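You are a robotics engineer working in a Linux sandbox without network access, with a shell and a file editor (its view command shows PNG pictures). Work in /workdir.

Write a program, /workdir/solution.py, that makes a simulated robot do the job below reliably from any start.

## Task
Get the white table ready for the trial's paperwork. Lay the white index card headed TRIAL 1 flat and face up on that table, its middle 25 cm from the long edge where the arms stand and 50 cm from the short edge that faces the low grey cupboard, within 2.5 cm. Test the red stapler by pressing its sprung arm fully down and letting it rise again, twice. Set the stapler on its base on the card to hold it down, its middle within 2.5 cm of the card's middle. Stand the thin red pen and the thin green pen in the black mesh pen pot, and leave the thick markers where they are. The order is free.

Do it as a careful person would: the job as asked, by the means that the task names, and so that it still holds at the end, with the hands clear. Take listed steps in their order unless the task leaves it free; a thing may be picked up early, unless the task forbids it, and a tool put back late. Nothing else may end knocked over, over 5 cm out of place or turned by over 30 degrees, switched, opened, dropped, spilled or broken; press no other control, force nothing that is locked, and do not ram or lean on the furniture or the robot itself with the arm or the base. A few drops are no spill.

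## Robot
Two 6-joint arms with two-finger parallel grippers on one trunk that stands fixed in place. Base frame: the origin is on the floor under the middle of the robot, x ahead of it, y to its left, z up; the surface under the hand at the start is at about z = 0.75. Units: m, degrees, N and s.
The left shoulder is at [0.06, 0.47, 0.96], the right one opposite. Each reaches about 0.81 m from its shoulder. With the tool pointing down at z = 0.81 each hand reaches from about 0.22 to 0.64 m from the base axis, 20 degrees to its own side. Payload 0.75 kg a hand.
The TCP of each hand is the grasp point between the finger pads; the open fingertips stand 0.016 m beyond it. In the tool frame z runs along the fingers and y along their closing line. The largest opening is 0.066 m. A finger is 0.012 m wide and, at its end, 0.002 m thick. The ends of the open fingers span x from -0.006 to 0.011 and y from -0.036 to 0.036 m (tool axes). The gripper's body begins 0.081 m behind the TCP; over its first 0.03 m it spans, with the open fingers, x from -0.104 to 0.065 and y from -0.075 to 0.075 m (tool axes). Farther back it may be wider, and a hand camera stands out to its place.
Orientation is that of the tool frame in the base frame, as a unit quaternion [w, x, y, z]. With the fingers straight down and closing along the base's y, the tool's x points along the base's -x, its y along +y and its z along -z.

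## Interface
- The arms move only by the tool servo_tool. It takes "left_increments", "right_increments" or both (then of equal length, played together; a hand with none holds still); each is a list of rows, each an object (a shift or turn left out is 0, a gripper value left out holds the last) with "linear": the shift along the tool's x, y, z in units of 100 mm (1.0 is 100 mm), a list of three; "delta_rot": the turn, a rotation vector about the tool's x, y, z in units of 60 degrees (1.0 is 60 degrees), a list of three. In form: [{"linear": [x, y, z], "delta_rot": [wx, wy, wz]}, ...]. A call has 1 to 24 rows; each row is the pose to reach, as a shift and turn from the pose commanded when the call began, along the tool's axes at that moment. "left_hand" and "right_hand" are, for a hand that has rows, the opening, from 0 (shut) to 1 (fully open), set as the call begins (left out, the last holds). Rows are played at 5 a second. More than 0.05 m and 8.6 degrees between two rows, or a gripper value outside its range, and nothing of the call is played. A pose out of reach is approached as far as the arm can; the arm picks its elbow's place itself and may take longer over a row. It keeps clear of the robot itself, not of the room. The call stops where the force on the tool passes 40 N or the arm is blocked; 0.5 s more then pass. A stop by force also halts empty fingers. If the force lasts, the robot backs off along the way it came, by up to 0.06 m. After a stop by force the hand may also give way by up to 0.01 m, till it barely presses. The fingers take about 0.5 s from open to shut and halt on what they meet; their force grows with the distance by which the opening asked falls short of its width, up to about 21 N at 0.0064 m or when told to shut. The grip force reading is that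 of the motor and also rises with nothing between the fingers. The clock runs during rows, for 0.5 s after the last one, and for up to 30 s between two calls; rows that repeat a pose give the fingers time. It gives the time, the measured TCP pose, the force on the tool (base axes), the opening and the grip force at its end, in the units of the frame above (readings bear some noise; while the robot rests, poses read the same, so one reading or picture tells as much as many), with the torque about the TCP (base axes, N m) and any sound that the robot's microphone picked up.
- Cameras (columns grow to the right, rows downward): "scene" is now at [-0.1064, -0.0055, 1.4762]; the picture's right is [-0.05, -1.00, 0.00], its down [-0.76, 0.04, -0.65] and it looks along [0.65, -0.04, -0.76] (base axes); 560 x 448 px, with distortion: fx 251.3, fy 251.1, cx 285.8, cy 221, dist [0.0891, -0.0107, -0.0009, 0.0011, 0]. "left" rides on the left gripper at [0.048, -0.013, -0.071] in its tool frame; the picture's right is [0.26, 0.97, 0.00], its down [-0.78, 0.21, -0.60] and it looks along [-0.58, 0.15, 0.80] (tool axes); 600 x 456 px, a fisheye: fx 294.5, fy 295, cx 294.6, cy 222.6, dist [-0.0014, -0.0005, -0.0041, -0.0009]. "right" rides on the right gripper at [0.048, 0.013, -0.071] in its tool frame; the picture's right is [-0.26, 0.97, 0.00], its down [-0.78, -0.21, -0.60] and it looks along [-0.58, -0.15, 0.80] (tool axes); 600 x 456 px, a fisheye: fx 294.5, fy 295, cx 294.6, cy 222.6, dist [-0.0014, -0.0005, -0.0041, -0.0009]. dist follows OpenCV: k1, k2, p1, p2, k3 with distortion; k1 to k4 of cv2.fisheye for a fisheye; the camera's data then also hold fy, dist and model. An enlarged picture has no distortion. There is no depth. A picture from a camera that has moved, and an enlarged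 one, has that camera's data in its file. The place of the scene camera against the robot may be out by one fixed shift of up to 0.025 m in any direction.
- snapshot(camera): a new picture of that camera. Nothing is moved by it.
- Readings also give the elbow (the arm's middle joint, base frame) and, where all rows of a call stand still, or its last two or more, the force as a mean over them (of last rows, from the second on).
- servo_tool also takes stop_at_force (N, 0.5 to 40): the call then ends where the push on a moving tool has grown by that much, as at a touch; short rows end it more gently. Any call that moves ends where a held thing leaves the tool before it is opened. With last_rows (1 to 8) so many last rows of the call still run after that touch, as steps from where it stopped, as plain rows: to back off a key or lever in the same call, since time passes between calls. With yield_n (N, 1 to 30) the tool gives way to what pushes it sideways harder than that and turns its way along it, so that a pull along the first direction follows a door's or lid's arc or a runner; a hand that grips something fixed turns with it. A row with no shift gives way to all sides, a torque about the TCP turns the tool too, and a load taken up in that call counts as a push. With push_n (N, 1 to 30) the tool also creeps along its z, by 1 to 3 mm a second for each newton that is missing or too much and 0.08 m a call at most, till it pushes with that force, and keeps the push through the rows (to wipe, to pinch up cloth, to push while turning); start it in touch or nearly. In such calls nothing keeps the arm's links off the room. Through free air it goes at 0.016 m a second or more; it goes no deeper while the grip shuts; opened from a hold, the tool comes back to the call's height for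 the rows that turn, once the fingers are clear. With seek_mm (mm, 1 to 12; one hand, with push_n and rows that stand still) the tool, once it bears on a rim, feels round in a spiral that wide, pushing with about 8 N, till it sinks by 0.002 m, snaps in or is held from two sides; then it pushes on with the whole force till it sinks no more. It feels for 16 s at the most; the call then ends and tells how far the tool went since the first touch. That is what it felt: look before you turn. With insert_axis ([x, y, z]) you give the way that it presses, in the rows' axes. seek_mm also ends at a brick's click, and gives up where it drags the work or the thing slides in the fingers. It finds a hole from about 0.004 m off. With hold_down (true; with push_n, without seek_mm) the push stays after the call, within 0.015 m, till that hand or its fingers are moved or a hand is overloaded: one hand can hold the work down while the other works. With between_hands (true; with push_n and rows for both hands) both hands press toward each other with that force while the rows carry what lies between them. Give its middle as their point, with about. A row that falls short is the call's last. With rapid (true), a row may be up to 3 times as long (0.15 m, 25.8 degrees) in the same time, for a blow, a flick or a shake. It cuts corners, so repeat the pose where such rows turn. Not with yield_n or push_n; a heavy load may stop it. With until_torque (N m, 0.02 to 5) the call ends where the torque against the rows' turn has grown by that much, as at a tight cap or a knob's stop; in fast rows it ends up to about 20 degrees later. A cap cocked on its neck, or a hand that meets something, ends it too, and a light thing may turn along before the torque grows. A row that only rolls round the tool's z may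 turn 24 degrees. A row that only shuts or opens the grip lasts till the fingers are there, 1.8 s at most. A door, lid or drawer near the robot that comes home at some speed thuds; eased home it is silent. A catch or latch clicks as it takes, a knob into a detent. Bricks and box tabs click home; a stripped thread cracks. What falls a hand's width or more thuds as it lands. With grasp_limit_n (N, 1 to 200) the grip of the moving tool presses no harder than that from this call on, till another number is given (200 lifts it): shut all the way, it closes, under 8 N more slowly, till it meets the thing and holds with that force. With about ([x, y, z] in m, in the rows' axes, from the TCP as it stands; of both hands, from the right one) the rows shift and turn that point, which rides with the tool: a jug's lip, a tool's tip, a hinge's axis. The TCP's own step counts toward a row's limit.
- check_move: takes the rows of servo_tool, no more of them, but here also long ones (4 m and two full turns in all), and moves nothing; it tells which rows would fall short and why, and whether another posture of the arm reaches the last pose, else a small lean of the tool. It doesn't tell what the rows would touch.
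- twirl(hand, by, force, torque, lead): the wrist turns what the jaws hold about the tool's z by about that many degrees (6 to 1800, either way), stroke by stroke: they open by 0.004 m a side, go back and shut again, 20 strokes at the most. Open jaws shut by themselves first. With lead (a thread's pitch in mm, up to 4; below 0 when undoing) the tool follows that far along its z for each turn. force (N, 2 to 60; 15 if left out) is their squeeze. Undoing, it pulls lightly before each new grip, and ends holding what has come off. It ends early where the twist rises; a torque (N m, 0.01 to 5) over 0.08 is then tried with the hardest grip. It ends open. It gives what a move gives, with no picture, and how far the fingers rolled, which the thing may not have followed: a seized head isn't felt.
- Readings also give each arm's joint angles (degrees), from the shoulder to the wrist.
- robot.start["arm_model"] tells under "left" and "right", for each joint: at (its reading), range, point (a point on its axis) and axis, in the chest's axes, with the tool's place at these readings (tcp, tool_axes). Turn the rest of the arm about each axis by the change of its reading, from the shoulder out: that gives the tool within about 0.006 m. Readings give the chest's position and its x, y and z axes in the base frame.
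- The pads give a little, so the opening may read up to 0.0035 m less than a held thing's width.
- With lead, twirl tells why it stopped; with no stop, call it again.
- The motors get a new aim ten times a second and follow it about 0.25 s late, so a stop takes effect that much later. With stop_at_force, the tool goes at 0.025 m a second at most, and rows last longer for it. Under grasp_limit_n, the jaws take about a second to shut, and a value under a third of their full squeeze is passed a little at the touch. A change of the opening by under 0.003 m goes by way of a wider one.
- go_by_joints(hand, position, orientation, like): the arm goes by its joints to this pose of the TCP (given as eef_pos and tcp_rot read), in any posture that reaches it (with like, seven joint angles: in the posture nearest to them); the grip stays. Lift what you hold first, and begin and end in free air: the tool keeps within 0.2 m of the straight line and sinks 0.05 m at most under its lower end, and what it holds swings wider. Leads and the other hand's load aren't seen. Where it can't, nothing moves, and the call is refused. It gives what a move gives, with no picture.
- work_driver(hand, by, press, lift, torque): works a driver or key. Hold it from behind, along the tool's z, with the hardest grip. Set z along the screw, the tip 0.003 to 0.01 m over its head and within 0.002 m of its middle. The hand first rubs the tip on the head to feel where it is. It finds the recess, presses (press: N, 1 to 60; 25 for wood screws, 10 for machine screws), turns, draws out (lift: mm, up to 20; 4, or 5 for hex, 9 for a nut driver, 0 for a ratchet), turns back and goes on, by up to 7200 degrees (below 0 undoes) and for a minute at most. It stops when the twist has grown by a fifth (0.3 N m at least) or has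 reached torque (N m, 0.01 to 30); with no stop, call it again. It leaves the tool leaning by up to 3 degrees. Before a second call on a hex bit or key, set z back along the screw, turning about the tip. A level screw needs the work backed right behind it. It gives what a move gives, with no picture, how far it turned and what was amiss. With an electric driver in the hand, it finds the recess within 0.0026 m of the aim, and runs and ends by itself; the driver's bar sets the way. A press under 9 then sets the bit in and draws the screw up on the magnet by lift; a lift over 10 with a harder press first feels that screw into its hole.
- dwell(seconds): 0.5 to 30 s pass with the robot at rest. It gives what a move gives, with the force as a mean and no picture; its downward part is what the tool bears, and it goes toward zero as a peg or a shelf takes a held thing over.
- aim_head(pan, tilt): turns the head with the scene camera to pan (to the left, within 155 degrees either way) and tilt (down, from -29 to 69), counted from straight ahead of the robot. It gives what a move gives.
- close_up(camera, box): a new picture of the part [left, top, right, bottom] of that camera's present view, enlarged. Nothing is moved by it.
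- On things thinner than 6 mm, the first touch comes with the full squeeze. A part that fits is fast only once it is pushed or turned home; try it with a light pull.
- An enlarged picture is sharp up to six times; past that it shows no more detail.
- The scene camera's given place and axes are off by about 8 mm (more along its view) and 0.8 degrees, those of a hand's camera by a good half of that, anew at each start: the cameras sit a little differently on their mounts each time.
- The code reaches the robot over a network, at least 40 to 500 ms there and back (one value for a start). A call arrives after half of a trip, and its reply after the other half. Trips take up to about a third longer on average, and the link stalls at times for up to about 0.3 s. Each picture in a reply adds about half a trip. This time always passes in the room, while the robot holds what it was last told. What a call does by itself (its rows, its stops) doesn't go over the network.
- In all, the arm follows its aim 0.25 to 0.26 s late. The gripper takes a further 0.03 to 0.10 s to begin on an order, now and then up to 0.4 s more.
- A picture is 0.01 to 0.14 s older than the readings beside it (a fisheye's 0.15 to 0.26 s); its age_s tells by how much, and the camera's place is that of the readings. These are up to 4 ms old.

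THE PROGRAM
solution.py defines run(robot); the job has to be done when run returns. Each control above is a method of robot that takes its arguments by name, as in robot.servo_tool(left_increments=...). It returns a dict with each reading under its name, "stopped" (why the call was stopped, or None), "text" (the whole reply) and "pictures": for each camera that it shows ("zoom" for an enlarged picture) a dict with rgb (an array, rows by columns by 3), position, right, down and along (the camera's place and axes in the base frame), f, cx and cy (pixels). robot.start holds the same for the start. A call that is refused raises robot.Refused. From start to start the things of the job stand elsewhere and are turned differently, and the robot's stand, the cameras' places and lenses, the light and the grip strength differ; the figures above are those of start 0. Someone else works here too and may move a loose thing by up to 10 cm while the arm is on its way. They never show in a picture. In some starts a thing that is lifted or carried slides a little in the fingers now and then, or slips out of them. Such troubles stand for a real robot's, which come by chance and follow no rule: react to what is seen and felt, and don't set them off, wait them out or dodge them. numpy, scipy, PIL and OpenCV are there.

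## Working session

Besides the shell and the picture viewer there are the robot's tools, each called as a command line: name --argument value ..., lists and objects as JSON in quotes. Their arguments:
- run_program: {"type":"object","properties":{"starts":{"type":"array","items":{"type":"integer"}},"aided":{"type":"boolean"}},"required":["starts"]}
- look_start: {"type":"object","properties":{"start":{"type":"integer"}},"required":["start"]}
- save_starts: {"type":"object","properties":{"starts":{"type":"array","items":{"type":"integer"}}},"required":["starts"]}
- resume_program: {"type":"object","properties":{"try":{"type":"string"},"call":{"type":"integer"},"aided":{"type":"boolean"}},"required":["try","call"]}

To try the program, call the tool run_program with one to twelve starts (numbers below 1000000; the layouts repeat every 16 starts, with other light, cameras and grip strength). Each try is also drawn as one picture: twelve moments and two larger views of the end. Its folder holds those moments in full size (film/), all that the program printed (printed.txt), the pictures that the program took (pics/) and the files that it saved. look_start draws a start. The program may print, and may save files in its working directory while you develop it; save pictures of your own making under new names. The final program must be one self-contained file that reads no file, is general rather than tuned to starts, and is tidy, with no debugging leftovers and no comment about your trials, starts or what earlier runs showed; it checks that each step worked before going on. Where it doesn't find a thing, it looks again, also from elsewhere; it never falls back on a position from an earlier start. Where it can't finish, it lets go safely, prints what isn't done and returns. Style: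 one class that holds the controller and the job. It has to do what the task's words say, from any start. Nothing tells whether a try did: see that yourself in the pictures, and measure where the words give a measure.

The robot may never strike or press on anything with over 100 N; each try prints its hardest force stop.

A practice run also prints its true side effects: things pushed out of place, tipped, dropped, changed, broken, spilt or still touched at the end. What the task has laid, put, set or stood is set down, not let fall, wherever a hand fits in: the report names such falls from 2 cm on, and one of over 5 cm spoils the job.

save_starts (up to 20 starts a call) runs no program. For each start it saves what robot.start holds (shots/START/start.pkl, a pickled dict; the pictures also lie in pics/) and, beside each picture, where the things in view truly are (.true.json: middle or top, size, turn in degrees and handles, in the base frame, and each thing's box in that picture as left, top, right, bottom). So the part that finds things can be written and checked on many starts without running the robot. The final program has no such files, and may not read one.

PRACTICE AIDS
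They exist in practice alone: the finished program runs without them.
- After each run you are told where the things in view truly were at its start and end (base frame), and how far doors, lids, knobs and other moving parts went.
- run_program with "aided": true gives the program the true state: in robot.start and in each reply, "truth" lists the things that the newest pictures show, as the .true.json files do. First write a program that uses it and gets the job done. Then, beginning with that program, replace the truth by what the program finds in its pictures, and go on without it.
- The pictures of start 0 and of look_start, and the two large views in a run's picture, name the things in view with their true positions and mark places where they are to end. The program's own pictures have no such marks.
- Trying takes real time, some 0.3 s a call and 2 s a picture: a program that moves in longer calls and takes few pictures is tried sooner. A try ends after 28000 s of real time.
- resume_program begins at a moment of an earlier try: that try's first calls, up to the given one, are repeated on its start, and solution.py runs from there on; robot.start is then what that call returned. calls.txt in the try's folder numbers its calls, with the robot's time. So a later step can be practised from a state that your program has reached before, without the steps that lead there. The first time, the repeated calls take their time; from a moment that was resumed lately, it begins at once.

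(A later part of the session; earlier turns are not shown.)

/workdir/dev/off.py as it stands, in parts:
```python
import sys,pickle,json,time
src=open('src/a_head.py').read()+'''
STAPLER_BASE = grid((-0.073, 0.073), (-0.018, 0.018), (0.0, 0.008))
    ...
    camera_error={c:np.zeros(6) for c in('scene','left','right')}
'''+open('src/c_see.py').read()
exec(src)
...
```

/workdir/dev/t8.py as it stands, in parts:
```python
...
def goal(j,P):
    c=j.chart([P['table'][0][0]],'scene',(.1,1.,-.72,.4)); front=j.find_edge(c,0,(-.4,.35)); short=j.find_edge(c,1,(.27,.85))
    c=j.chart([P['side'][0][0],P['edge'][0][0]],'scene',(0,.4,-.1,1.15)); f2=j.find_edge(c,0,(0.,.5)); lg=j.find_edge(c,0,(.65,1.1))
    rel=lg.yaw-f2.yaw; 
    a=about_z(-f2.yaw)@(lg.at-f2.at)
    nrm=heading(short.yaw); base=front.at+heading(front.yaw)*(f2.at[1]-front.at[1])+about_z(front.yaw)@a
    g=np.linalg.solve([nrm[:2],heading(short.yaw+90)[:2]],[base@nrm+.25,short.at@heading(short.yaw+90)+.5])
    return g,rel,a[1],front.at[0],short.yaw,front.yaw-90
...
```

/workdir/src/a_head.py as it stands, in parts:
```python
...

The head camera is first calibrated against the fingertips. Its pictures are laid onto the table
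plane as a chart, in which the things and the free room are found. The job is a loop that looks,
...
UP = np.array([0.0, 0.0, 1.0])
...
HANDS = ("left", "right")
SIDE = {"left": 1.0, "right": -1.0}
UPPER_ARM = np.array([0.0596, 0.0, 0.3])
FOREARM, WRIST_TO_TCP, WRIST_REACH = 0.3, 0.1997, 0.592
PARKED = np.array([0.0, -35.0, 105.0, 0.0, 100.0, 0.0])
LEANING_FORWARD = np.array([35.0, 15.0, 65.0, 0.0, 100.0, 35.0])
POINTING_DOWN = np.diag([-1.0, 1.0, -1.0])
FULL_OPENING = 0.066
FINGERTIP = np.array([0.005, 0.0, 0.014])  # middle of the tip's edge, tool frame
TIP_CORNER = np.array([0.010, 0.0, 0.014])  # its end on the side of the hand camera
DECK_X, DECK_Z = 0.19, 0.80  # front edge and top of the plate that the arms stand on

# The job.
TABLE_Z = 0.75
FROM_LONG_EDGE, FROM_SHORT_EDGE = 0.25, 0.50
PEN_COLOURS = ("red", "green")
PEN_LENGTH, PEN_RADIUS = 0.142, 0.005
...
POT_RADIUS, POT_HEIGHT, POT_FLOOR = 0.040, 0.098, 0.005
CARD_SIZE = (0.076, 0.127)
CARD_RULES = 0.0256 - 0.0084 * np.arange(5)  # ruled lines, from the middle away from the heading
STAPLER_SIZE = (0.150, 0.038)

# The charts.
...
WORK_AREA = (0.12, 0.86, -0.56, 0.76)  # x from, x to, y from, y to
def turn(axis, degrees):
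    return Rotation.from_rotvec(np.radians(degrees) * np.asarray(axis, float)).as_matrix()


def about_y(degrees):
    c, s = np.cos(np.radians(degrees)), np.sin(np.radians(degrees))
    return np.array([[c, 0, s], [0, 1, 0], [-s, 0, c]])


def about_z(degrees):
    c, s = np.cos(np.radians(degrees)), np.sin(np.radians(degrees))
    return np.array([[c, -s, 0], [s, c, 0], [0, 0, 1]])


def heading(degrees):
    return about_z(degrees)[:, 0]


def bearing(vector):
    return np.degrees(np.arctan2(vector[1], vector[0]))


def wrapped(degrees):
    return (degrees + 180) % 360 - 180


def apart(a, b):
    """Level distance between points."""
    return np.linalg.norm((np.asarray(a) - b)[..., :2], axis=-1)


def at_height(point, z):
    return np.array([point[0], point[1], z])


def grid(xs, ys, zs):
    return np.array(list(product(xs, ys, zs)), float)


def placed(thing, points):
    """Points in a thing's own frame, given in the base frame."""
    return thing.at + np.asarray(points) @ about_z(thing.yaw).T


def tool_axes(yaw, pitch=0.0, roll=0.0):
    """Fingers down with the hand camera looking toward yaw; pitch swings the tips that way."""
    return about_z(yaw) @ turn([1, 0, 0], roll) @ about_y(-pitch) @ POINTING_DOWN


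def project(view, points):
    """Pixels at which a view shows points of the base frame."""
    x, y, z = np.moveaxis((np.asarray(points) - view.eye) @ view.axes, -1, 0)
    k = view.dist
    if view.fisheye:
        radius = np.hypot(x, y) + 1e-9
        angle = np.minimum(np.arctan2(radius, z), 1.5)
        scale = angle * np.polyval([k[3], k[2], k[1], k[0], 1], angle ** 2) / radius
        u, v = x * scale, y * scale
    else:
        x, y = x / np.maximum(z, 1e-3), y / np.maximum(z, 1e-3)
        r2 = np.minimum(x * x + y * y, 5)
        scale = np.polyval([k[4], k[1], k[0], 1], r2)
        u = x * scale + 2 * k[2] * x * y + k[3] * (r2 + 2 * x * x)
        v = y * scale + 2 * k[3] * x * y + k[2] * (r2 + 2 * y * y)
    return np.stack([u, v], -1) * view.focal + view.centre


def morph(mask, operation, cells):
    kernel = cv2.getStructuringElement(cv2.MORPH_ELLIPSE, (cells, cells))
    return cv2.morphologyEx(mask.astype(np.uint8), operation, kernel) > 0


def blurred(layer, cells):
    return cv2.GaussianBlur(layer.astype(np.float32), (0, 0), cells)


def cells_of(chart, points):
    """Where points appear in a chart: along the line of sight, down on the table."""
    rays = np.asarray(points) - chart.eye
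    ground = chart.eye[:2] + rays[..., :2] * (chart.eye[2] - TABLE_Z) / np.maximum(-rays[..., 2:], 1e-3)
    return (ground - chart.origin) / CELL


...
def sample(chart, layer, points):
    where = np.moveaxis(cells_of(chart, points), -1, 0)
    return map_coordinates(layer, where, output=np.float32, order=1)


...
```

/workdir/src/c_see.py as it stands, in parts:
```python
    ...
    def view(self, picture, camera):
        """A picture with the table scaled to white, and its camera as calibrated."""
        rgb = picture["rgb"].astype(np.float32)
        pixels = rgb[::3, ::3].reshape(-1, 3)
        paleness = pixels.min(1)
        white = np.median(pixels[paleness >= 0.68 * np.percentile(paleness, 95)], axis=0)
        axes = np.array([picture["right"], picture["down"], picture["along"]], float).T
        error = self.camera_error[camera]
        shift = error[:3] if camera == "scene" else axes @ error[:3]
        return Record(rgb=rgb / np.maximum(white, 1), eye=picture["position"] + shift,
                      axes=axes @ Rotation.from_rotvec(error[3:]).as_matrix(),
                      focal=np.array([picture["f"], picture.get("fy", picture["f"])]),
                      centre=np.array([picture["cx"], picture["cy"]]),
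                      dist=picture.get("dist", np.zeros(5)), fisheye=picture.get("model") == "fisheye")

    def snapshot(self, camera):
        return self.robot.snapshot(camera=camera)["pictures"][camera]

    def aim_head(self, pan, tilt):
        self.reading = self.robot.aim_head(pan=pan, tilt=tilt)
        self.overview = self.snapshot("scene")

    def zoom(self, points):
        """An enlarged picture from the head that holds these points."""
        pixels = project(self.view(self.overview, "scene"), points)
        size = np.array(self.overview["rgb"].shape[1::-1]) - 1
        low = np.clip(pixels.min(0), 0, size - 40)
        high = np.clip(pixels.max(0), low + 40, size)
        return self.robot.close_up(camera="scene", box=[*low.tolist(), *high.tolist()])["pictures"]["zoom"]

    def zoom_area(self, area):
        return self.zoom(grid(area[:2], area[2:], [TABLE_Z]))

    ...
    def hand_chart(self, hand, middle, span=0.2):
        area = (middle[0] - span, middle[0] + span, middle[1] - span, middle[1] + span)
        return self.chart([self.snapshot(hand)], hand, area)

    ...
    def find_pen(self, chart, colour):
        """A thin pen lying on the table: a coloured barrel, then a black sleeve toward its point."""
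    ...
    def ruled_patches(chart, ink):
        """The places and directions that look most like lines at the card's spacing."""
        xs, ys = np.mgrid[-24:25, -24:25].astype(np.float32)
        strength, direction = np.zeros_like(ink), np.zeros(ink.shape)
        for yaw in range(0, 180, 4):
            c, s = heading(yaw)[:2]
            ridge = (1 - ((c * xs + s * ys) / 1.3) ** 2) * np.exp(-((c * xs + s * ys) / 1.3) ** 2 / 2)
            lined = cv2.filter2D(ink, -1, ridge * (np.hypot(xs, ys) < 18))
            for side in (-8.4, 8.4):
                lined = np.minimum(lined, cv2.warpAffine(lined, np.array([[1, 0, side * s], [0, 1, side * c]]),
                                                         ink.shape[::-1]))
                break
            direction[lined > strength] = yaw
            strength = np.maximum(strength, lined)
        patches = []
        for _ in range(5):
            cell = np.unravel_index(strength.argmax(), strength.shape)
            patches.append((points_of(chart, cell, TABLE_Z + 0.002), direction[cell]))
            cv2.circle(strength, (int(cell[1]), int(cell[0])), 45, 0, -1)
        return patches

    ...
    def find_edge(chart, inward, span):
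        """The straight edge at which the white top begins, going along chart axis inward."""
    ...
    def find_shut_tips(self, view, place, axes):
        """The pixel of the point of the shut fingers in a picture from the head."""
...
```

View /workdir/dev/a.png

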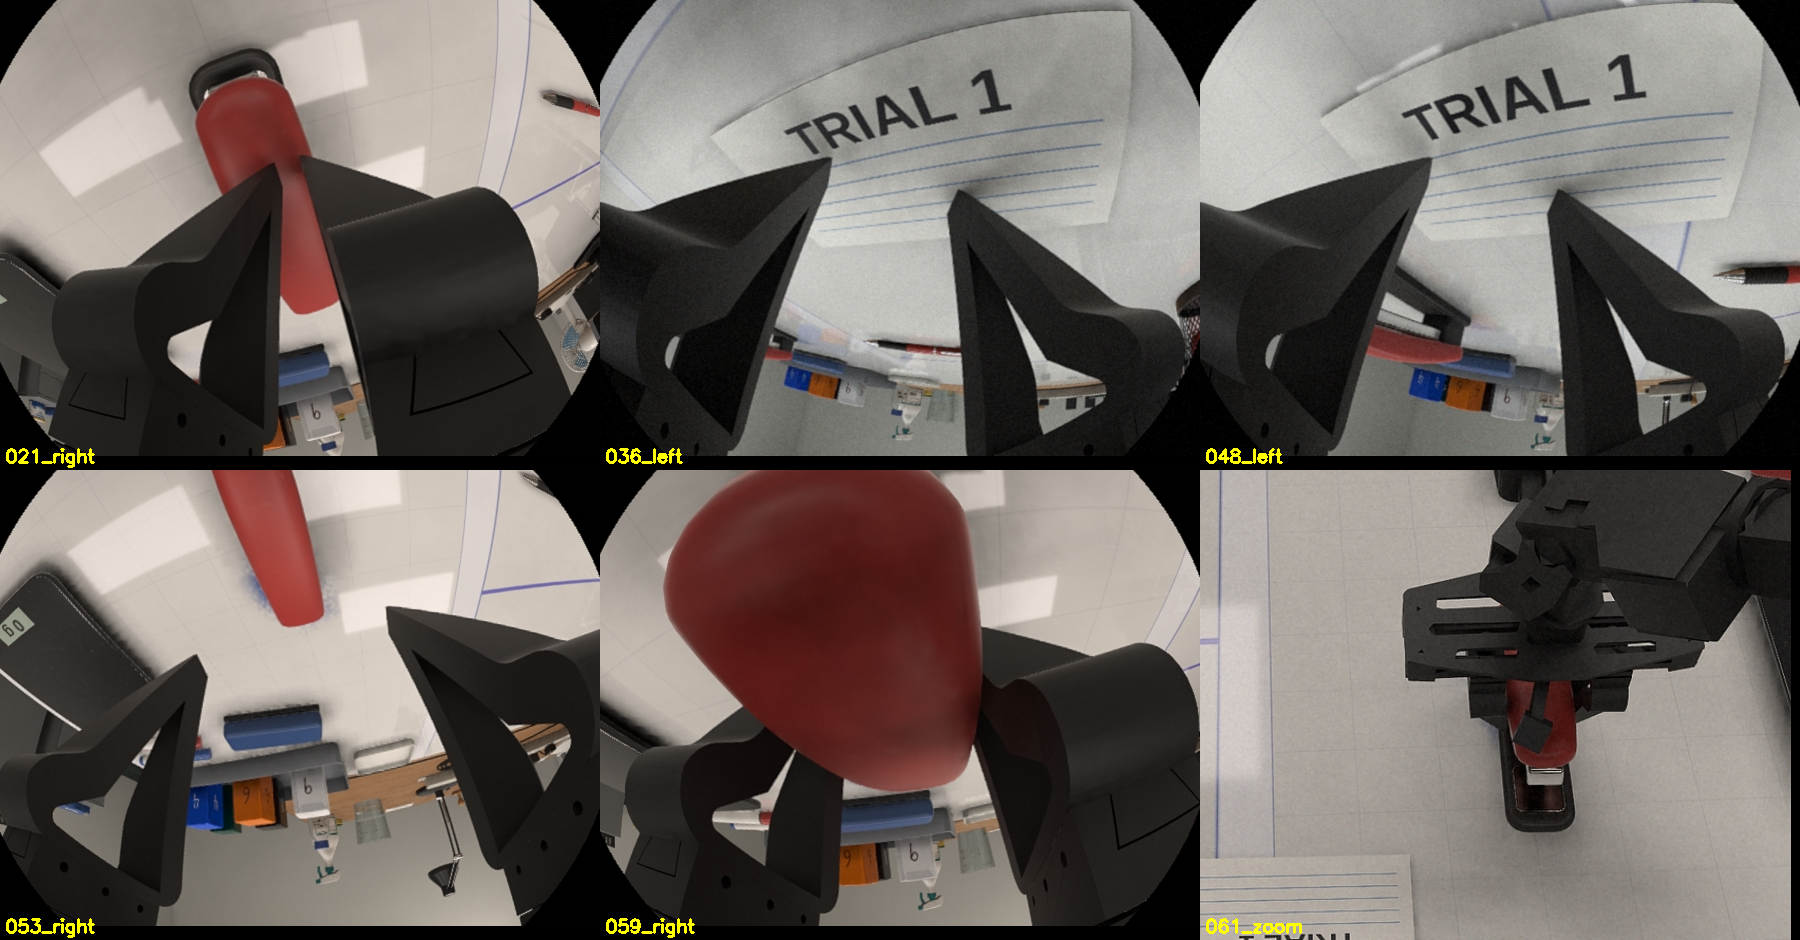

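```bash
cd /workdir && python3 - <<'EOF'
s=open('src/a_head.py').read()
s=s.replace('''FOREARM, WRIST_TO_TCP, WRIST_REACH = 0.3, 0.1997, 0.592
''','''FOREARM, WRIST_TO_TCP, WRIST_REACH = 0.3, 0.1997, 0.592
JOINT_RANGE = np.array([[-100, -70, 15, -160, -97, -168], [120, 66, 168, 160, 120, 168]])
''')
s=s.replace('''SIDE = {"left": 1.0, "right": -1.0}
''','''SIDE = {"left": 1.0, "right": -1.0}
SHOULDER = {hand: np.array([0.06, 0.47 * SIDE[hand], 0.96]) for hand in HANDS}
''')
s=s.replace('''DECK_X, DECK_Z''','''HAND_CAMERA = np.array([0.048, 0.0, -0.071])
DECK_X, DECK_Z''')
s=s.replace('''STAPLER_SIZE = (0.150, 0.038)
''','''STAPLER_ARM, STAPLER_BASE = (  # corners of their outlines, with x toward the hinge
    np.array([(x, side * y, z) for x, y, z in corners for side in (-1, 1)]) / 1000
    for corners in (((-67, 9.5, 46), (-60, 16, 47), (-40, 9, 56), (-22, 18.5, 49), (67.5, 15, 31.5), (65, 14, 44)),
                    ((-75, 10, 2), (-66, 19, 2), (70, 18, 2))))
STAPLER_THUMB, STAPLER_STROKE = np.array([-0.040, 0.0, 0.056]), 0.016
PEN_GRIP = 0.043  # from the pen's middle toward the end that stays on top
''')
s=s.replace('''TABLE_Z = 0.75
''','''TABLE_Z, CLUTTER_Z, TRAVEL_Z = 0.75, 0.88, 0.96
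FREE_DEPTH = 0.50  # the hands keep within this distance of the long edge
''')
s=s.replace('''def project(view, points):''','''def between(start, end, step, degrees=7.0):
    """Poses along the straight way after start, up to end."""
    shift = end[0] - start[0]
    swing = Rotation.from_matrix(start[1].T @ end[1]).as_rotvec(degrees=True)
    count = int(max(np.linalg.norm(shift) / step, np.linalg.norm(swing) / degrees)) + 1
    return [(start[0] + share * shift, start[1] @ turn(swing, share)) for share in np.arange(1, count + 1) / count]


def shifted(pose, shift):
    return pose[0] + shift, pose[1]


def tips_at(spot, axes):
    """The tool pose that puts the fingertips on a spot."""
    return spot - axes @ FINGERTIP, axes


def wrist_of(hand, pose):
    return pose[0] - WRIST_TO_TCP * pose[1][:, 2] - SHOULDER[hand]


def pose_of(hand, joints):
    swing, lift, bend, roll, pitch, spin = joints
    upper = about_z(-SIDE[hand] * swing) @ about_y(lift)
    fore = upper @ about_y(bend)
    axes = fore @ about_z(-SIDE[hand] * roll) @ about_y(pitch) @ about_z(-SIDE[hand] * spin)
    return SHOULDER[hand] + upper @ UPPER_ARM + FOREARM * fore[:, 2] + WRIST_TO_TCP * axes[:, 2], axes


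def postures(hand, pose):
    """The joint angles for a pose, with the wrist either way round."""
    wrist, upper = wrist_of(hand, pose), np.linalg.norm(UPPER_ARM)
    reach = np.clip(np.linalg.norm(wrist), 0.05, upper + FOREARM - 1e-6)
    crank, slope = bearing(UPPER_ARM[[2, 0]]), bearing([wrist[2], np.hypot(*wrist[:2])])
    bend = crank + np.degrees(np.arccos((reach ** 2 - upper ** 2 - FOREARM ** 2) / (2 * upper * FOREARM)))
    lift = slope - crank - np.degrees(np.arccos((reach ** 2 + upper ** 2 - FOREARM ** 2) / (2 * upper * reach)))
    rest = (about_z(bearing(wrist)) @ about_y(lift + bend)).T @ pose[1]
    roll, spin = bearing(rest[:, 2]), bearing([-rest[2, 0], rest[2, 1]])
    pitch = np.degrees(np.arccos(np.clip(rest[2, 2], -1, 1)))
    both = [[bearing(wrist), lift, bend, roll, pitch, spin], [bearing(wrist), lift, bend, roll + 180, -pitch, spin + 180]]
    return wrapped(np.array(both) * [-SIDE[hand], 1, 1, -SIDE[hand], 1, -SIDE[hand]])


def project(view, points):''')
open('src/a_head.py','w').write(s)
s=open('src/c_see.py').read()
s=s.replace('''            for side in (-8.4, 8.4):
                lined = np.minimum(lined, cv2.warpAffine(lined, np.array([[1, 0, side * s], [0, 1, side * c]]),
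                                                         ink.shape[::-1]))
                break
''','''            to_next_line = np.array([[1, 0, -8.4 * s], [0, 1, -8.4 * c]])
            lined = np.minimum(lined, cv2.warpAffine(lined, to_next_line, ink.shape[::-1]))
''')
open('src/c_see.py','w').write(s)
EOF
cat > src/b_arm.py <<'EOF'


class TableSetter:
    """The controller and the job. A pose is a pair of the TCP's place and the tool's axes."""

    def __init__(self, robot):
        self.robot = robot
        self.reading = robot.start
        self.overview = None
        self.camera_error = {camera: np.zeros(6) for camera in ("scene", *HANDS)}
        self.twist = dict.fromkeys(HANDS, 0.0)
        self.lag = {hand: np.zeros((2, 3)) for hand in HANDS}
        self.command = {hand: self.pose(hand) for hand in HANDS}
        self.goal = None
        self.far_x = np.inf
        self.table = None
        self.things = {}
        self.held = None
        self.potted = set()
        self.presses = 0

    # ------------------------------------------------------------------ the arms

    def pose(self, hand):
        """The measured pose, corrected for the offset of the shoulder joint."""
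        twist = about_z(self.twist[hand])
        axes = Rotation.from_quat(np.roll(self.reading[f"{hand}_tcp_rot"], -1)).as_matrix()
        return SHOULDER[hand] + twist @ (self.reading[f"{hand}_eef_pos"] - SHOULDER[hand]), twist @ axes

    def tips(self, hand):
        place, axes = self.pose(hand)
        return place + axes @ FINGERTIP

    def joints(self, hand):
        return np.delete(self.reading[f"{hand}_joint angles"], 2)

    def opening(self, hand):
        return self.reading[f"{hand}_grip_width"]

    def trail(self, hand):
        """How far the tool stays above its command; this grows as it presses down on something."""
        return self.pose(hand)[0][2] - self.command[hand][0][2]

    def play(self, hand, poses, opening=None):
        path = [self.command[hand]]
        for pose in poses:
            path += between(path[-1], pose, 0.045, 8.0)
        for first in range(1, len(path), 24):
            (place, axes), batch = path[first - 1], path[first:first + 24]
            order = {f"{hand}_increments": [
                {"linear": (axes.T @ (pose[0] - place) / 0.1).tolist(),
                 "delta_rot": (Rotation.from_matrix(axes.T @ pose[1]).as_rotvec(degrees=True) / 60).tolist()}
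                for pose in batch]}
            if opening is not None:
                order[f"{hand}_hand"] = min(opening / FULL_OPENING, 1.0)
            self.reading = self.robot.servo_tool(**order)
            self.arrived(hand, batch[-1])

    def arrived(self, hand, pose):
        stopped = self.reading["stopped"]
        self.command[hand] = self.pose(hand) if stopped else pose
        if stopped:
            raise RuntimeError(f"the {hand} arm was stopped: {stopped}")

    def grip(self, hand, opening):
        self.play(hand, [self.command[hand]] * 4, opening)

    def nudge(self, hand, shift, step=0.01):
        """Shifts the command as it stands, so that a touch keeps its pressure."""
        path = between(self.command[hand], shifted(self.command[hand], shift), step)
        self.play(hand, path + path[-1:])

    def move(self, hand, poses, step=0.02, opening=None):
        """Goes straight through the poses, leading each big joint by what friction holds it back."""
        path = [self.pose(hand)]
        for pose in poses:
            path += between(path[-1], pose, step)
        reached, ordered = postures(hand, path[0])[0, :3], postures(hand, self.command[hand])[0, :3]
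        ways, commands = np.zeros(3), []
        for pose in path[1:]:
            joints = postures(hand, pose)[0]
            for j in np.flatnonzero(abs(joints[:3] - reached) > 0.15):
                ways[j], reached[j] = np.sign(joints[j] - reached[j]), joints[j]
                ordered[j] = joints[j] - self.lag[hand][int(ways[j] > 0), j]
            wrist = wrist_of(hand, pose_of(hand, np.r_[ordered, joints[3:]]))
            commands.append(shifted(pose, wrist - wrist_of(hand, pose)))
        self.play(hand, commands + commands[-1:], opening)
        self.learn_lag(hand, ways)

    def learn_lag(self, hand, ways):
        lag = (postures(hand, self.pose(hand)) - postures(hand, self.command[hand]))[0]
        for j in np.flatnonzero(ways):
            self.lag[hand][int(ways[j] > 0), j] = np.clip(lag[j], -3, 3)

    def swing(self, hand, joints):
        """Goes through free air to a posture."""
        pose, untwist = pose_of(hand, joints), about_z(-self.twist[hand])
        change = (joints - self.joints(hand))[:3]
        self.reading = self.robot.go_by_joints(
            hand=hand, position=(SHOULDER[hand] + untwist @ (pose[0] - SHOULDER[hand])).tolist(),
            orientation=np.roll(Rotation.from_matrix(untwist @ pose[1]).as_quat(), 1).tolist(),
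            like=np.insert(joints, 2, 0.0).tolist())
        self.arrived(hand, pose)
        self.learn_lag(hand, np.sign(change) * (abs(change) > 5))

    def feel_down(self, hand, lowest, give=0.004, force=3.0):
        """Lowers the tool in small steps; tells whether it came to rest on something above lowest."""
        history = []
        for _ in range(40):
            self.nudge(hand, -0.003 * UP)
            height = self.tips(hand)[2]
            history.append((height, self.reading[f"{hand}_wrist_force"][2]))
            steps = int(np.ceil(give / 0.003))
            if len(history) > steps:
                before, push = history[-1 - steps]
                if before - height < 0.0008 * steps and history[-1][1] > push + force:
                    return True
            if history[-1][1] > 25:
                return True
            if height < lowest:
                break
        return False
EOF
cat > src/d_cal.py <<'EOF'

    # ------------------------------------------------------------------ calibration and survey

    def calibrate(self):
        """Fits the cameras to the fingertips and finds the card's place from the table's edges."""
        self.swing("right", PARKED)
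        self.swing("left", LEANING_FORWARD)
        self.aim_head(65, 42)
        side_pictures = [self.overview, self.zoom_area((0.0, 0.35, 0.3, 1.3))]
        self.swing("left", PARKED)
        self.aim_head(0, 52)
        table_picture = self.zoom_area((0.2, 1.2, -0.62, 0.3))
        sightings = []
        for hand in HANDS:
            sightings += self.show_fingertips(hand)
            self.grip(hand, FULL_OPENING)
            pictures = [self.robot.start["pictures"][hand], self.snapshot(hand)]
            self.swing(hand, PARKED)
            self.fit_hand_camera(hand, pictures + [self.snapshot(hand)])
        self.fit_head_camera(sightings, table_picture)
        self.locate_goal(table_picture, side_pictures)

    def show_fingertips(self, hand):
        self.grip(hand, 0.0)
        sightings = []
        for x, y in ((0.26, 0.30), (0.50, 0.12), (0.36, 0.02), (0.25, 0.08)):
            place = np.array([x, y * SIDE[hand], TRAVEL_Z - 0.03])
            sight = place - self.overview["position"]
            axes = tool_axes(bearing(sight), min(0, bearing([-sight[2], np.hypot(*sight[:2])]) - 45))
            self.swing(hand, postures(hand, (place, axes))[0])
            self.reading = self.robot.dwell(seconds=0.5)
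            place, axes = self.pose(hand)
            view = self.view(self.zoom(place + grid((-0.12, 0.12), (-0.12, 0.12), [0])), "scene")
            pixel = self.find_shut_tips(view, place, axes)
            if pixel is not None:
                sightings.append(Record(hand=hand, view=view, tip=place + axes @ TIP_CORNER, pixel=pixel))
        return sightings

    def front_and_short_edge(self, picture):
        chart = self.chart([picture], "scene", (0.1, 1.0, -0.72, 0.4))
        edges = self.find_edge(chart, 0, (-0.4, 0.35)), self.find_edge(chart, 1, (0.27, 0.85))
        if None in edges:
            raise RuntimeError("the table's edges are not in view")
        return edges

    def fit_head_camera(self, sightings, table_picture):
        """The camera's error and the shoulders' offsets, from the fingertips and a square corner."""
        plain = self.view(table_picture, "scene")
        ends = [edge.at + heading(edge.yaw) * way for edge in self.front_and_short_edge(table_picture)
                for way in (-0.25, 0.25)]
        rays = (ends - plain.eye) @ plain.axes

        def misfits(guess):
            tilt, twist = Rotation.from_rotvec(guess[3:6]).as_matrix(), dict(zip(HANDS, guess[6:]))
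            rows = list(guess / np.repeat([0.014, 0.009, 0.8], [3, 3, 2]))
            for seen in sightings:
                tip = SHOULDER[seen.hand] + about_z(twist[seen.hand]) @ (seen.tip - SHOULDER[seen.hand])
                local = (tip - seen.view.eye - guess[:3]) @ seen.view.axes @ tilt
                rows += list((local[:2] - local[2] * (seen.pixel - seen.view.centre) / seen.view.focal) / 0.0015)
            sights = rays @ (plain.axes @ tilt).T
            a, b, c, d = sights / -sights[:, 2:]
            return rows + [wrapped(bearing(b - a) - bearing(d - c) - 90) / 0.1]

        fit = least_squares(misfits, np.zeros(8), loss="soft_l1", f_scale=2).x
        fit = least_squares(misfits, fit, loss="cauchy", f_scale=3).x
        self.camera_error["scene"], self.twist = fit[:6], dict(zip(HANDS, fit[6:]))
        for hand in HANDS:
            twist, (place, axes) = about_z(self.twist[hand]), self.command[hand]
            self.command[hand] = SHOULDER[hand] + twist @ (place - SHOULDER[hand]), twist @ axes

    def fit_hand_camera(self, hand, pictures):
        """The camera's shift on its mount, from the open fingertips: what is dark in all pictures."""
        views = [self.view(picture, hand) for picture in pictures]
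        dark = np.all([blurred(view.rgb, 1).max(-1) < 0.6 for view in views], axis=0)
        pixels = np.argwhere(morph(dark, cv2.MORPH_OPEN, 3))[:, ::-1]
        view, (place, axes) = views[-1], self.pose(hand)
        sides = np.array([[0, 1, 0], [0, -1, 0]])
        tips = place + (TIP_CORNER + (FULL_OPENING / 2 + 0.001) * sides) @ axes.T
        roots = tips + (0.006 * sides - [0, 0, 0.03]) @ axes.T
        seen = []
        for tip, root in zip(project(view, tips), project(view, roots)):
            near = pixels[apart(pixels, tip) < 65]
            if len(near) == 0:
                return
            ahead = near @ (tip - root) / apart(tip, root)
            seen.append(near[ahead > ahead.max() - 1.5].mean(0))
        fit = least_squares(lambda shift: np.r_[(project(view, tips - view.axes @ shift) - seen).ravel() / 3,
                                                shift / 0.007], np.zeros(3))
        if fit.cost < 10:
            self.camera_error[hand][:3] = fit.x

    def locate_goal(self, table_picture, side_pictures):
        """The deck may cover the long edge in front, so that is taken from beside the robot."""
        front, short = self.front_and_short_edge(table_picture)
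        chart = self.chart(side_pictures, "scene", (0.0, 0.4, -0.1, 1.15))
        front_again, long = self.find_edge(chart, 0, (0.0, 0.5)), self.find_edge(chart, 0, (0.65, 1.1))
        if None in (front_again, long):
            raise RuntimeError("the table's long edge is not in view")
        covered = (front_again.at - long.at) @ heading(front_again.yaw - 90)
        inward, leftward = heading(short.yaw), heading(short.yaw + 90)
        corner = short.at + inward * ((front.at - short.at) @ inward - covered)
        self.goal = corner + FROM_LONG_EDGE * inward + FROM_SHORT_EDGE * leftward
        self.far_x = self.goal[0] - FROM_LONG_EDGE + FREE_DEPTH

    def find(self, name, chart):
        if name in PEN_COLOURS:
            return self.find_pen(chart, name)
        return {"pot": self.find_pot, "stapler": self.find_stapler, "card": self.find_card}[name](chart)

    def survey(self):
        """Charts the table with both arms out of the way."""
        for hand in HANDS:
            self.park(hand)
        self.overview = self.snapshot("scene")
        tiles = [self.zoom_area((0.19, 0.75, *span)) for span in ((-0.5, -0.05), (0.15, 0.62), (-0.18, 0.28))]
        self.table = self.chart([self.overview, *tiles], "scene", WORK_AREA)
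        self.things = {name: self.find(name, self.table) for name in ("pot", "stapler", "card", *PEN_COLOURS)}

    def glance(self, name, near):
        """Looks for a thing with the head camera around a place."""
        area = (near[0] - 0.16, near[0] + 0.26, near[1] - 0.2, near[1] + 0.2)
        return self.find(name, self.chart([self.zoom_area(area)], "scene", area))

    def confirm(self, hand, name):
        """Looks at a thing again from close by, since it may have been moved in the meantime."""
        thing = self.things[name]
        sightings = [self.glance(name, thing.at), self.find(name, self.hand_chart(hand, thing.at))]
        sightings = [seen for seen in sightings if seen is not None]
        if sightings and min(apart(seen.at, thing.at) for seen in sightings) > 0.02:
            raise RuntimeError(f"the {name} has been moved")
EOF
cat > src/e_plan.py <<'EOF'

    # ------------------------------------------------------------------ planning

    @staticmethod
    def hand_shape(opening):
        """Points on the fingers and on the rest of the hand, in the tool frame."""
        fingers = [(x, side * (opening / 2 + y), FINGERTIP[2] - 0.064 * share)
                   for share in np.linspace(0, 1, 4) for x in (-0.015 * share, 0.01 + 0.02 * share)
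                   for y in (0, 0.003 + 0.03 * share) for side in (-1, 1)]
        rail = grid((-0.035, 0, 0.035), np.linspace(-0.075, 0.075, 7), (-0.081, -0.11))
        block = grid(np.linspace(-0.104, 0.065, 8), (-0.035, 0, 0.035), (-0.081, -0.12))
        wrist = grid((-0.04, 0.04), (-0.04, 0.04), (-0.16, -0.2, -0.24))
        return np.vstack([fingers, rail, block, wrist, HAND_CAMERA + [0.01, 0, 0.01]])

    def room(self, without=None):
        """A test whether points are clear of the deck and of all that stands on the table.

        A point can only be inside a thing if the chart shows a thing both behind it and below it.
        """
        chart, pot = self.table, self.things.get("pot")
        solid = chart.solid.copy()
        solid[:int(cells_of(chart, [DECK_X + 0.012, 0, DECK_Z])[0])] = False
        if without is not None:
            solid &= ~morph(self.outline(cells_of(chart, without), solid.shape), cv2.MORPH_DILATE, 25)
        solid = morph(solid, cv2.MORPH_DILATE, 17)

        def is_clear(points):
            points = points.reshape(-1, 3)
            low = points[points[:, 2] < CLUTTER_Z]
            feet = low * [1, 1, 0] + TABLE_Z * UP
            blocked = [points[:, 0] > self.far_x, (low[:, 0] < DECK_X + 0.01) & (low[:, 2] < DECK_Z + 0.012),
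                       sample(chart, solid, low) * sample(chart, solid, feet) > 0.5]
            if pot is not None:
                margin = 0.04 if self.potted else 0.012
                blocked.append((apart(points, pot.at) < POT_RADIUS + min(margin, 0.025))
                               & (points[:, 2] < TABLE_Z + POT_HEIGHT + margin))
            return not any(hits.any() for hits in blocked)
        return is_clear

    @staticmethod
    def swept(shape, poses, step=0.02):
        path = poses[:1]
        for pose in poses[1:]:
            path += between(path[-1], pose, step, 15)
        return np.array([place + shape @ axes.T for place, axes in path])

    @staticmethod
    def strain(hand, poses):
        """How awkward it is for the arm to follow the poses, and the posture to begin in."""
        reach = max(np.linalg.norm(wrist_of(hand, pose)) for pose in poses)
        best = np.inf, None
        if reach > WRIST_REACH:
            return best
        for track in np.stack([postures(hand, pose) for pose in poses], axis=1):
            spare = np.minimum(track - JOINT_RANGE[0], JOINT_RANGE[1] - track).min()
            straightness = abs(track[:, 4]).min()
            if spare > 0 and straightness > 10 and abs(np.diff(track, axis=0)).max(initial=0) < 120:
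                cost = ((max(reach - 0.54, 0) / 0.03) ** 2 + (max(20 - spare, 0) / 20) ** 2
                        + (max(25 - straightness, 0) / 12) ** 2 + abs(track[0, [3, 5]]).sum() / 200
                        + np.ptp(track[:, 3]) / 60)
                best = min(best, (cost, track[0]), key=lambda pair: pair[0])
        return best

    @staticmethod
    def above(hand, pose, height=TRAVEL_Z):
        """The pose raised to travel height and drawn in as far as the arm needs."""
        pose = at_height(pose[0], max(height, pose[0][2])), pose[1]
        wrist = wrist_of(hand, pose)
        excess = np.hypot(*wrist[:2]) - np.sqrt(max(0.56 ** 2 - wrist[2] ** 2, 0))
        return shifted(pose, -max(excess, 0) * heading(bearing(wrist)))

    @staticmethod
    def look_out(pose, spot, height=0.07):
        """A pose above the given one from which the hand camera sees a spot past the fingertips."""
        place, axes = shifted(pose, height * UP)
        eye, sight = place + axes @ HAND_CAMERA, axes @ about_y(-22) @ UP
        hit = eye + sight * (eye[2] - spot[2]) / max(-sight[2], 0.7)
        return place + at_height(spot - hit, 0), axes

    def cheapest(self, plans, is_clear):
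        """The plan with the least cost and strain whose hand and load keep clear."""
        best = None
        for plan in sorted(plans, key=lambda plan: plan.cost):
            if best is not None and plan.cost >= best.cost:
                break
            poses = [self.above(plan.hand, plan.poses[0]), *plan.poses]
            strain, plan.joints = self.strain(plan.hand, poses)
            plan.cost += strain
            if plan.cost < (best.cost if best else np.inf):
                shape = self.hand_shape(plan.opening)
                points = self.swept(shape, poses)
                if points[:, shape[:, 2] < -0.055, 2].min() > TABLE_Z + 0.015 and is_clear(points):
                    best = plan
        return best

    def travel(self, hand, joints, load=np.zeros((0, 3))):
        """Swings to a posture; where the direct way isn't clear, with the arm drawn in."""
        start, shape = self.joints(hand), np.vstack([self.hand_shape(self.opening(hand)), load])
        is_clear = self.room()
        for share in (0.0, 0.25, 0.5, 1.0):
            middle = (start + joints) / 2
            middle[1:3] += share * (PARKED - middle)[1:3]
            way = np.vstack([np.linspace(start, middle, 8)[1:], np.linspace(middle, joints, 8)[:-1]])
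            poses = [shifted(pose_of(hand, posture), -0.02 * UP) for posture in way]
            if is_clear(self.swept(shape, poses, 0.04)):
                break
        if share > 0:
            self.swing(hand, middle)
        try:
            self.swing(hand, joints)
        except self.robot.Refused:
            for posture in np.linspace(self.joints(hand), joints, 5)[1:]:
                self.swing(hand, posture)

    def rise(self, hand, height=TRAVEL_Z):
        pose = self.pose(hand)
        if pose[0][2] < height - 0.02:
            self.move(hand, [self.above(hand, pose, height)], 0.03)

    def park(self, hand):
        if abs(self.joints(hand) - PARKED).max() > 6:
            self.rise(hand)
            self.travel(hand, PARKED)
EOF
cat > src/f_job.py <<'EOF'

    # ------------------------------------------------------------------ the pens

    @staticmethod
    def pen_shape():
        return grid(np.linspace(-PEN_LENGTH / 2, PEN_LENGTH / 2, 9), [0], [PEN_RADIUS])

    def plan_insertion(self, hand, pitch, way, pot):
        """How to stand a pen in the pot that was gripped with this pitch, its foot lying ahead or behind."""
        foot = FINGERTIP + tool_axes(0, pitch).T @ heading(0) * way * (PEN_LENGTH / 2 + PEN_GRIP)
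        plans = []
        for yaw, tilt in product(range(0, 360, 15), (0, 8, 16)):
            axes = tool_axes(yaw, pitch - way * (90 - tilt))
            spot = pot.at + POT_FLOOR * UP + heading(yaw) * way * np.tan(np.radians(tilt)) * POT_HEIGHT / 2
            down = spot - axes @ foot, axes
            plans.append(Record(hand=hand, poses=[shifted(down, (POT_HEIGHT + 0.06) * UP), down], foot=foot,
                                opening=2 * PEN_RADIUS, cost=(tilt / 12) ** 2))
        things, self.things = self.things, {}
        is_clear = self.room(pot.at + grid((-0.05, 0.05), (-0.05, 0.05), (0, 0.14)))
        self.things = things
        return self.cheapest(plans, is_clear)

    def plan_pen(self, pen, insertions, is_clear):
        plans = []
        for (hand, pitch, way), insertion in insertions.items():
            for end, skew, roll in product((0, 180), (0, -12, 12, -25, 25), (0, -8, 8)):
                spot = pen.at - PEN_GRIP * heading(pen.yaw + end) + 0.003 * UP
                grasp = tips_at(spot, tool_axes(pen.yaw + end + skew + 90 * (1 - way), pitch, roll))
                plans.append(Record(hand=hand, poses=[self.look_out(grasp, pen.at), shifted(grasp, 0.04 * UP), grasp],
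                                    opening=0.036, pitch=pitch, way=way,
                                    cost=insertion.cost + (skew / 12) ** 2 + (roll / 5) ** 2))
        return self.cheapest(plans, is_clear)

    def approach(self, plan, name):
        self.travel(plan.hand, plan.joints)
        self.move(plan.hand, plan.poses[:1], 0.03, FULL_OPENING)
        self.confirm(plan.hand, name)

    def pick_pen(self, plan, colour):
        hand, grasp = plan.hand, plan.poses[2]
        self.approach(plan, colour)
        self.move(hand, plan.poses[1:2], opening=plan.opening)
        self.move(hand, [shifted(grasp, 0.02 * UP)], 0.01)
        if not self.feel_down(hand, TABLE_Z - 0.015):
            raise RuntimeError("the table was not felt")
        self.grip(hand, 0.0)
        if not 0.004 < self.opening(hand) < 0.016:
            raise RuntimeError(f"the {colour} pen was missed")
        self.held = Record(hand=hand, plan=plan, rest=self.pose(hand), width=self.opening(hand))

    def check_hold(self):
        if self.opening(self.held.hand) < self.held.width / 2:
            self.held = None
            raise RuntimeError("it slipped out of the fingers")

    def pot_pen(self, colour):
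        pen, pot = self.things[colour], self.things["pot"]
        insertions = {(hand, way * lean, way): self.plan_insertion(hand, way * lean, way, pot)
                      for hand in HANDS for way, lean in ((1, 42), (1, 30), (1, 15), (-1, 30), (-1, 15), (-1, 0))}
        insertions = {key: plan for key, plan in insertions.items() if plan is not None}
        is_clear = self.room(placed(pen, self.pen_shape()))
        plan = self.plan_pen(pen, insertions, is_clear)
        if plan is None:
            self.relay_pen(colour, insertions, is_clear)
            return
        hand, insertion = plan.hand, insertions[plan.hand, plan.pitch, plan.way]
        self.pick_pen(plan, colour)
        self.move(hand, [plan.poses[1], self.above(hand, plan.poses[0])])
        self.check_hold()
        self.travel(hand, insertion.joints, np.linspace(FINGERTIP, insertion.foot, 6))
        over, down = insertion.poses
        self.move(hand, [shifted(over, -0.02 * UP)], 0.01)
        self.check_hold()
        self.confirm(hand, "pot")
        self.zoom(pot.at + grid((-0.1, 0.1), (-0.1, 0.1), (0, 0.28)))
        self.move(hand, [shifted(down, 0.08 * UP)], 0.01)
        self.zoom(pot.at + grid((-0.1, 0.1), (-0.1, 0.1), (0, 0.2)))
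        self.move(hand, [shifted(down, 0.025 * UP)], 0.01)
        self.feel_down(hand, (down[0] + down[1] @ FINGERTIP)[2] - 0.012)
        self.zoom(pot.at + grid((-0.1, 0.1), (-0.1, 0.1), (0, 0.2)))
        self.grip(hand, 0.03)
        self.held = None
        self.potted.add(colour)
        place, axes = self.pose(hand)
        back = place - 0.035 * axes[:, 2], axes
        self.move(hand, [back, self.above(hand, back, 1.0)], 0.015)
        self.snapshot(hand)

    def relay_pen(self, colour, insertions, is_clear):
        """Lays a pen down where, and turned so that, it can be taken to the pot."""
        pen = self.things[colour]
        targets = [Record(at=at, yaw=yaw) for at in grid(np.arange(0.29, 0.52, 0.04), np.arange(-0.14, 0.35, 0.04), [TABLE_Z])
                   for yaw in range(0, 180, 30)]
        targets.sort(key=lambda spot: apart(spot.at, pen.at) + abs(wrapped(2 * (spot.yaw - pen.yaw))) / 3000)
        card = self.things["card"]
        for target in targets:
            outline = placed(target, grid(np.linspace(-0.085, 0.085, 9), (-0.02, 0, 0.02), [PEN_RADIUS]))
            if not is_clear(outline) or outline[:, 0].min() < 0.22 or (card and self.covers(card, outline)):
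                continue
            if min(apart(target.at, SHOULDER[hand]) for hand, _, _ in insertions) > 0.58:
                continue
            onward = self.plan_pen(target, insertions, is_clear)
            if onward is None or onward.cost > min(plan.cost for plan in insertions.values()) + 1.5:
                continue
            plan = self.plan_carry(pen, target, self.pen_shape(), [(x, 0, 0.003) for x in (0, -0.03, 0.03)], 0.036, is_clear)
            if plan is not None:
                self.pick_pen(plan, colour)
                self.carry(plan)
                return
        raise RuntimeError(f"no way was found to bring the {colour} pen to the pot")

    @staticmethod
    def covers(card, points, margin=0.0):
        local = (points - card.at) @ about_z(card.yaw)
        return (abs(local[:, :2]) < np.array(CARD_SIZE) / 2 + margin).all(1).any()

    def plan_carry(self, thing, target, shape, grips, opening, is_clear):
        """Takes a long thing across its width and carries it level, as low as the way allows."""
        plans = []
        swing = wrapped(2 * (target.yaw - thing.yaw)) / 2
        for height in (0.02, 0.075, 0.16):
            ends = [(thing.at + height * UP, about_z(thing.yaw)), (target.at + height * UP, about_z(thing.yaw + swing))]
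            if not is_clear(self.swept(shape, ends)):
                continue
            for hand, grip, end, pitch, roll in product(HANDS, grips, (0, 180), (0, 12, 22, 32, -12, -22), (0, -8, 8)):
                axes = tool_axes(end, pitch, roll)
                up, over = (tips_at(at + turned @ grip, turned @ axes) for at, turned in ends)
                grasp, down = shifted(up, -height * UP), shifted(over, -height * UP)
                plans.append(Record(hand=hand, opening=opening,
                                    poses=[self.look_out(grasp, thing.at + grip[2] * UP), shifted(grasp, 0.05 * UP), grasp, up, over, down],
                                    cost=20 * height + abs(grip[0]) / 0.03 + (pitch / 30) ** 2 + (roll / 5) ** 2))
        return self.cheapest(plans, is_clear)

    def carry(self, plan):
        hand, (grasp, up, over, down) = plan.hand, plan.poses[2:]
        offset = self.held.rest[0] - grasp[0]
        self.move(hand, [shifted(up, offset)], 0.01)
        self.move(hand, [shifted(up, offset)], 0.01)
        self.check_hold()
        self.move(hand, [shifted(over, offset[2] * UP)], 0.015)
        self.check_hold()
        self.set_down(hand, shifted(down, offset[2] * UP), plan.opening)

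    def set_down(self, hand, pose, opening):
        self.move(hand, [shifted(pose, 0.012 * UP)], 0.01)
        self.feel_down(hand, (pose[0] + pose[1] @ FINGERTIP)[2] + 0.002)
        self.grip(hand, opening)
        self.held = None
        self.move(hand, [shifted(self.pose(hand), 0.06 * UP)], 0.015)

    # ------------------------------------------------------------------ the stapler and the card

    def press_stapler(self):
        stapler = self.things["stapler"]
        thumb = placed(stapler, STAPLER_THUMB)
        plans = []
        for hand, yaw, pitch in product(HANDS, range(0, 360, 15), (0, 10, 18, 26, 34)):
            top = tips_at(thumb, tool_axes(stapler.yaw + yaw, pitch))
            plans.append(Record(hand=hand, opening=0.01, cost=(pitch / 20) ** 2 + abs(wrapped(2 * yaw)) / 180,
                                poses=[self.look_out(top, stapler.at + 0.04 * UP, 0.05), shifted(top, 0.03 * UP),
                                       shifted(top, -STAPLER_STROKE * UP)]))
        plan = self.cheapest(plans, self.room(placed(stapler, np.vstack([STAPLER_ARM, STAPLER_BASE]))))
        if plan is None:
            raise RuntimeError("the stapler is out of reach")
        hand, bottom = plan.hand, thumb[2] - STAPLER_STROKE
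        self.approach(plan, "stapler")
        while self.presses < 2:
            self.move(hand, plan.poses[1:2], opening=plan.opening)
            self.move(hand, [shifted(plan.poses[1], -0.018 * UP)], 0.01)
            if not self.feel_down(hand, bottom - 0.014, 0.008, 5.0) or self.tips(hand)[2] > bottom + 0.014:
                raise RuntimeError("the stapler's arm was not felt to reach its stop")
            self.presses += 1
            self.move(hand, [shifted(plan.poses[1], 0.02 * UP)], 0.01)

    def place_stapler(self, targets):
        stapler = self.things["stapler"]
        shape = np.vstack([STAPLER_ARM, STAPLER_BASE])
        is_clear = self.room(placed(stapler, shape))
        plans = [self.plan_carry(stapler, target, shape, [(0, 0, 0.016)], FULL_OPENING, is_clear) for target in targets]
        plan = min(filter(None, plans), key=lambda plan: plan.cost, default=None)
        if plan is None:
            raise RuntimeError("no way was found to carry the stapler")
        hand = plan.hand
        self.approach(plan, "stapler")
        self.move(hand, plan.poses[1:2])
        self.move(hand, plan.poses[2:3], 0.01)
        self.grip(hand, 0.0)
        if not 0.02 < self.opening(hand) < 0.045:
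            raise RuntimeError("the stapler was missed")
        self.held = Record(hand=hand, plan=plan, rest=self.pose(hand), width=self.opening(hand))
        self.carry(plan)

    def slide_card(self):
        card, is_clear = self.things["card"], self.room()
        plans = []
        for share in (1, 0.6, 0.3):
            shift = share * (self.goal - card.at)
            for hand, yaw, pitch, x in product(HANDS, range(0, 360, 15), (0, 12, 22, 32), (0, 0.02, -0.02)):
                axes, spot = tool_axes(yaw, pitch), placed(card, (x, 0, 0.003))
                if not all(self.covers(card, spot + side * 0.022 * axes[None, :, 1], -0.012) for side in (-1, 1)):
                    continue
                touch = tips_at(spot, axes)
                plans.append(Record(hand=hand, opening=0.04, cost=10 * (1 - share) + (pitch / 30) ** 2 + abs(x) / 0.02,
                                    poses=[self.look_out(touch, card.at), shifted(touch, 0.04 * UP), touch, shifted(touch, shift)]))
        plan = self.cheapest(plans, is_clear)
        if plan is None:
            raise RuntimeError("no way was found to slide the card")
        hand, (touch, end) = plan.hand, plan.poses[2:]
        self.approach(plan, "card")
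        self.move(hand, plan.poses[1:2], opening=plan.opening)
        self.move(hand, [shifted(touch, 0.02 * UP)], 0.01)
        if not self.feel_down(hand, TABLE_Z - 0.015):
            raise RuntimeError("the card was not felt")
        trail, shift = self.trail(hand), end[0] - touch[0]
        count = int(np.linalg.norm(shift) / 0.04) + 1
        for _ in range(count):
            self.nudge(hand, shift / count + np.clip(self.trail(hand) - trail, -0.003, 0.003) * UP)
        self.snapshot(hand)
        self.move(hand, [shifted(self.pose(hand), 0.04 * UP)], 0.01)

    # ------------------------------------------------------------------ the job

    def next_step(self):
        for colour in PEN_COLOURS:
            if colour not in self.potted and self.tries.get(colour, 0) < 4:
                return colour, lambda: self.pot_pen(colour)
        if self.presses < 2 and self.tries.get("press", 0) < 3:
            return "press", self.press_stapler
        card = self.things["card"]
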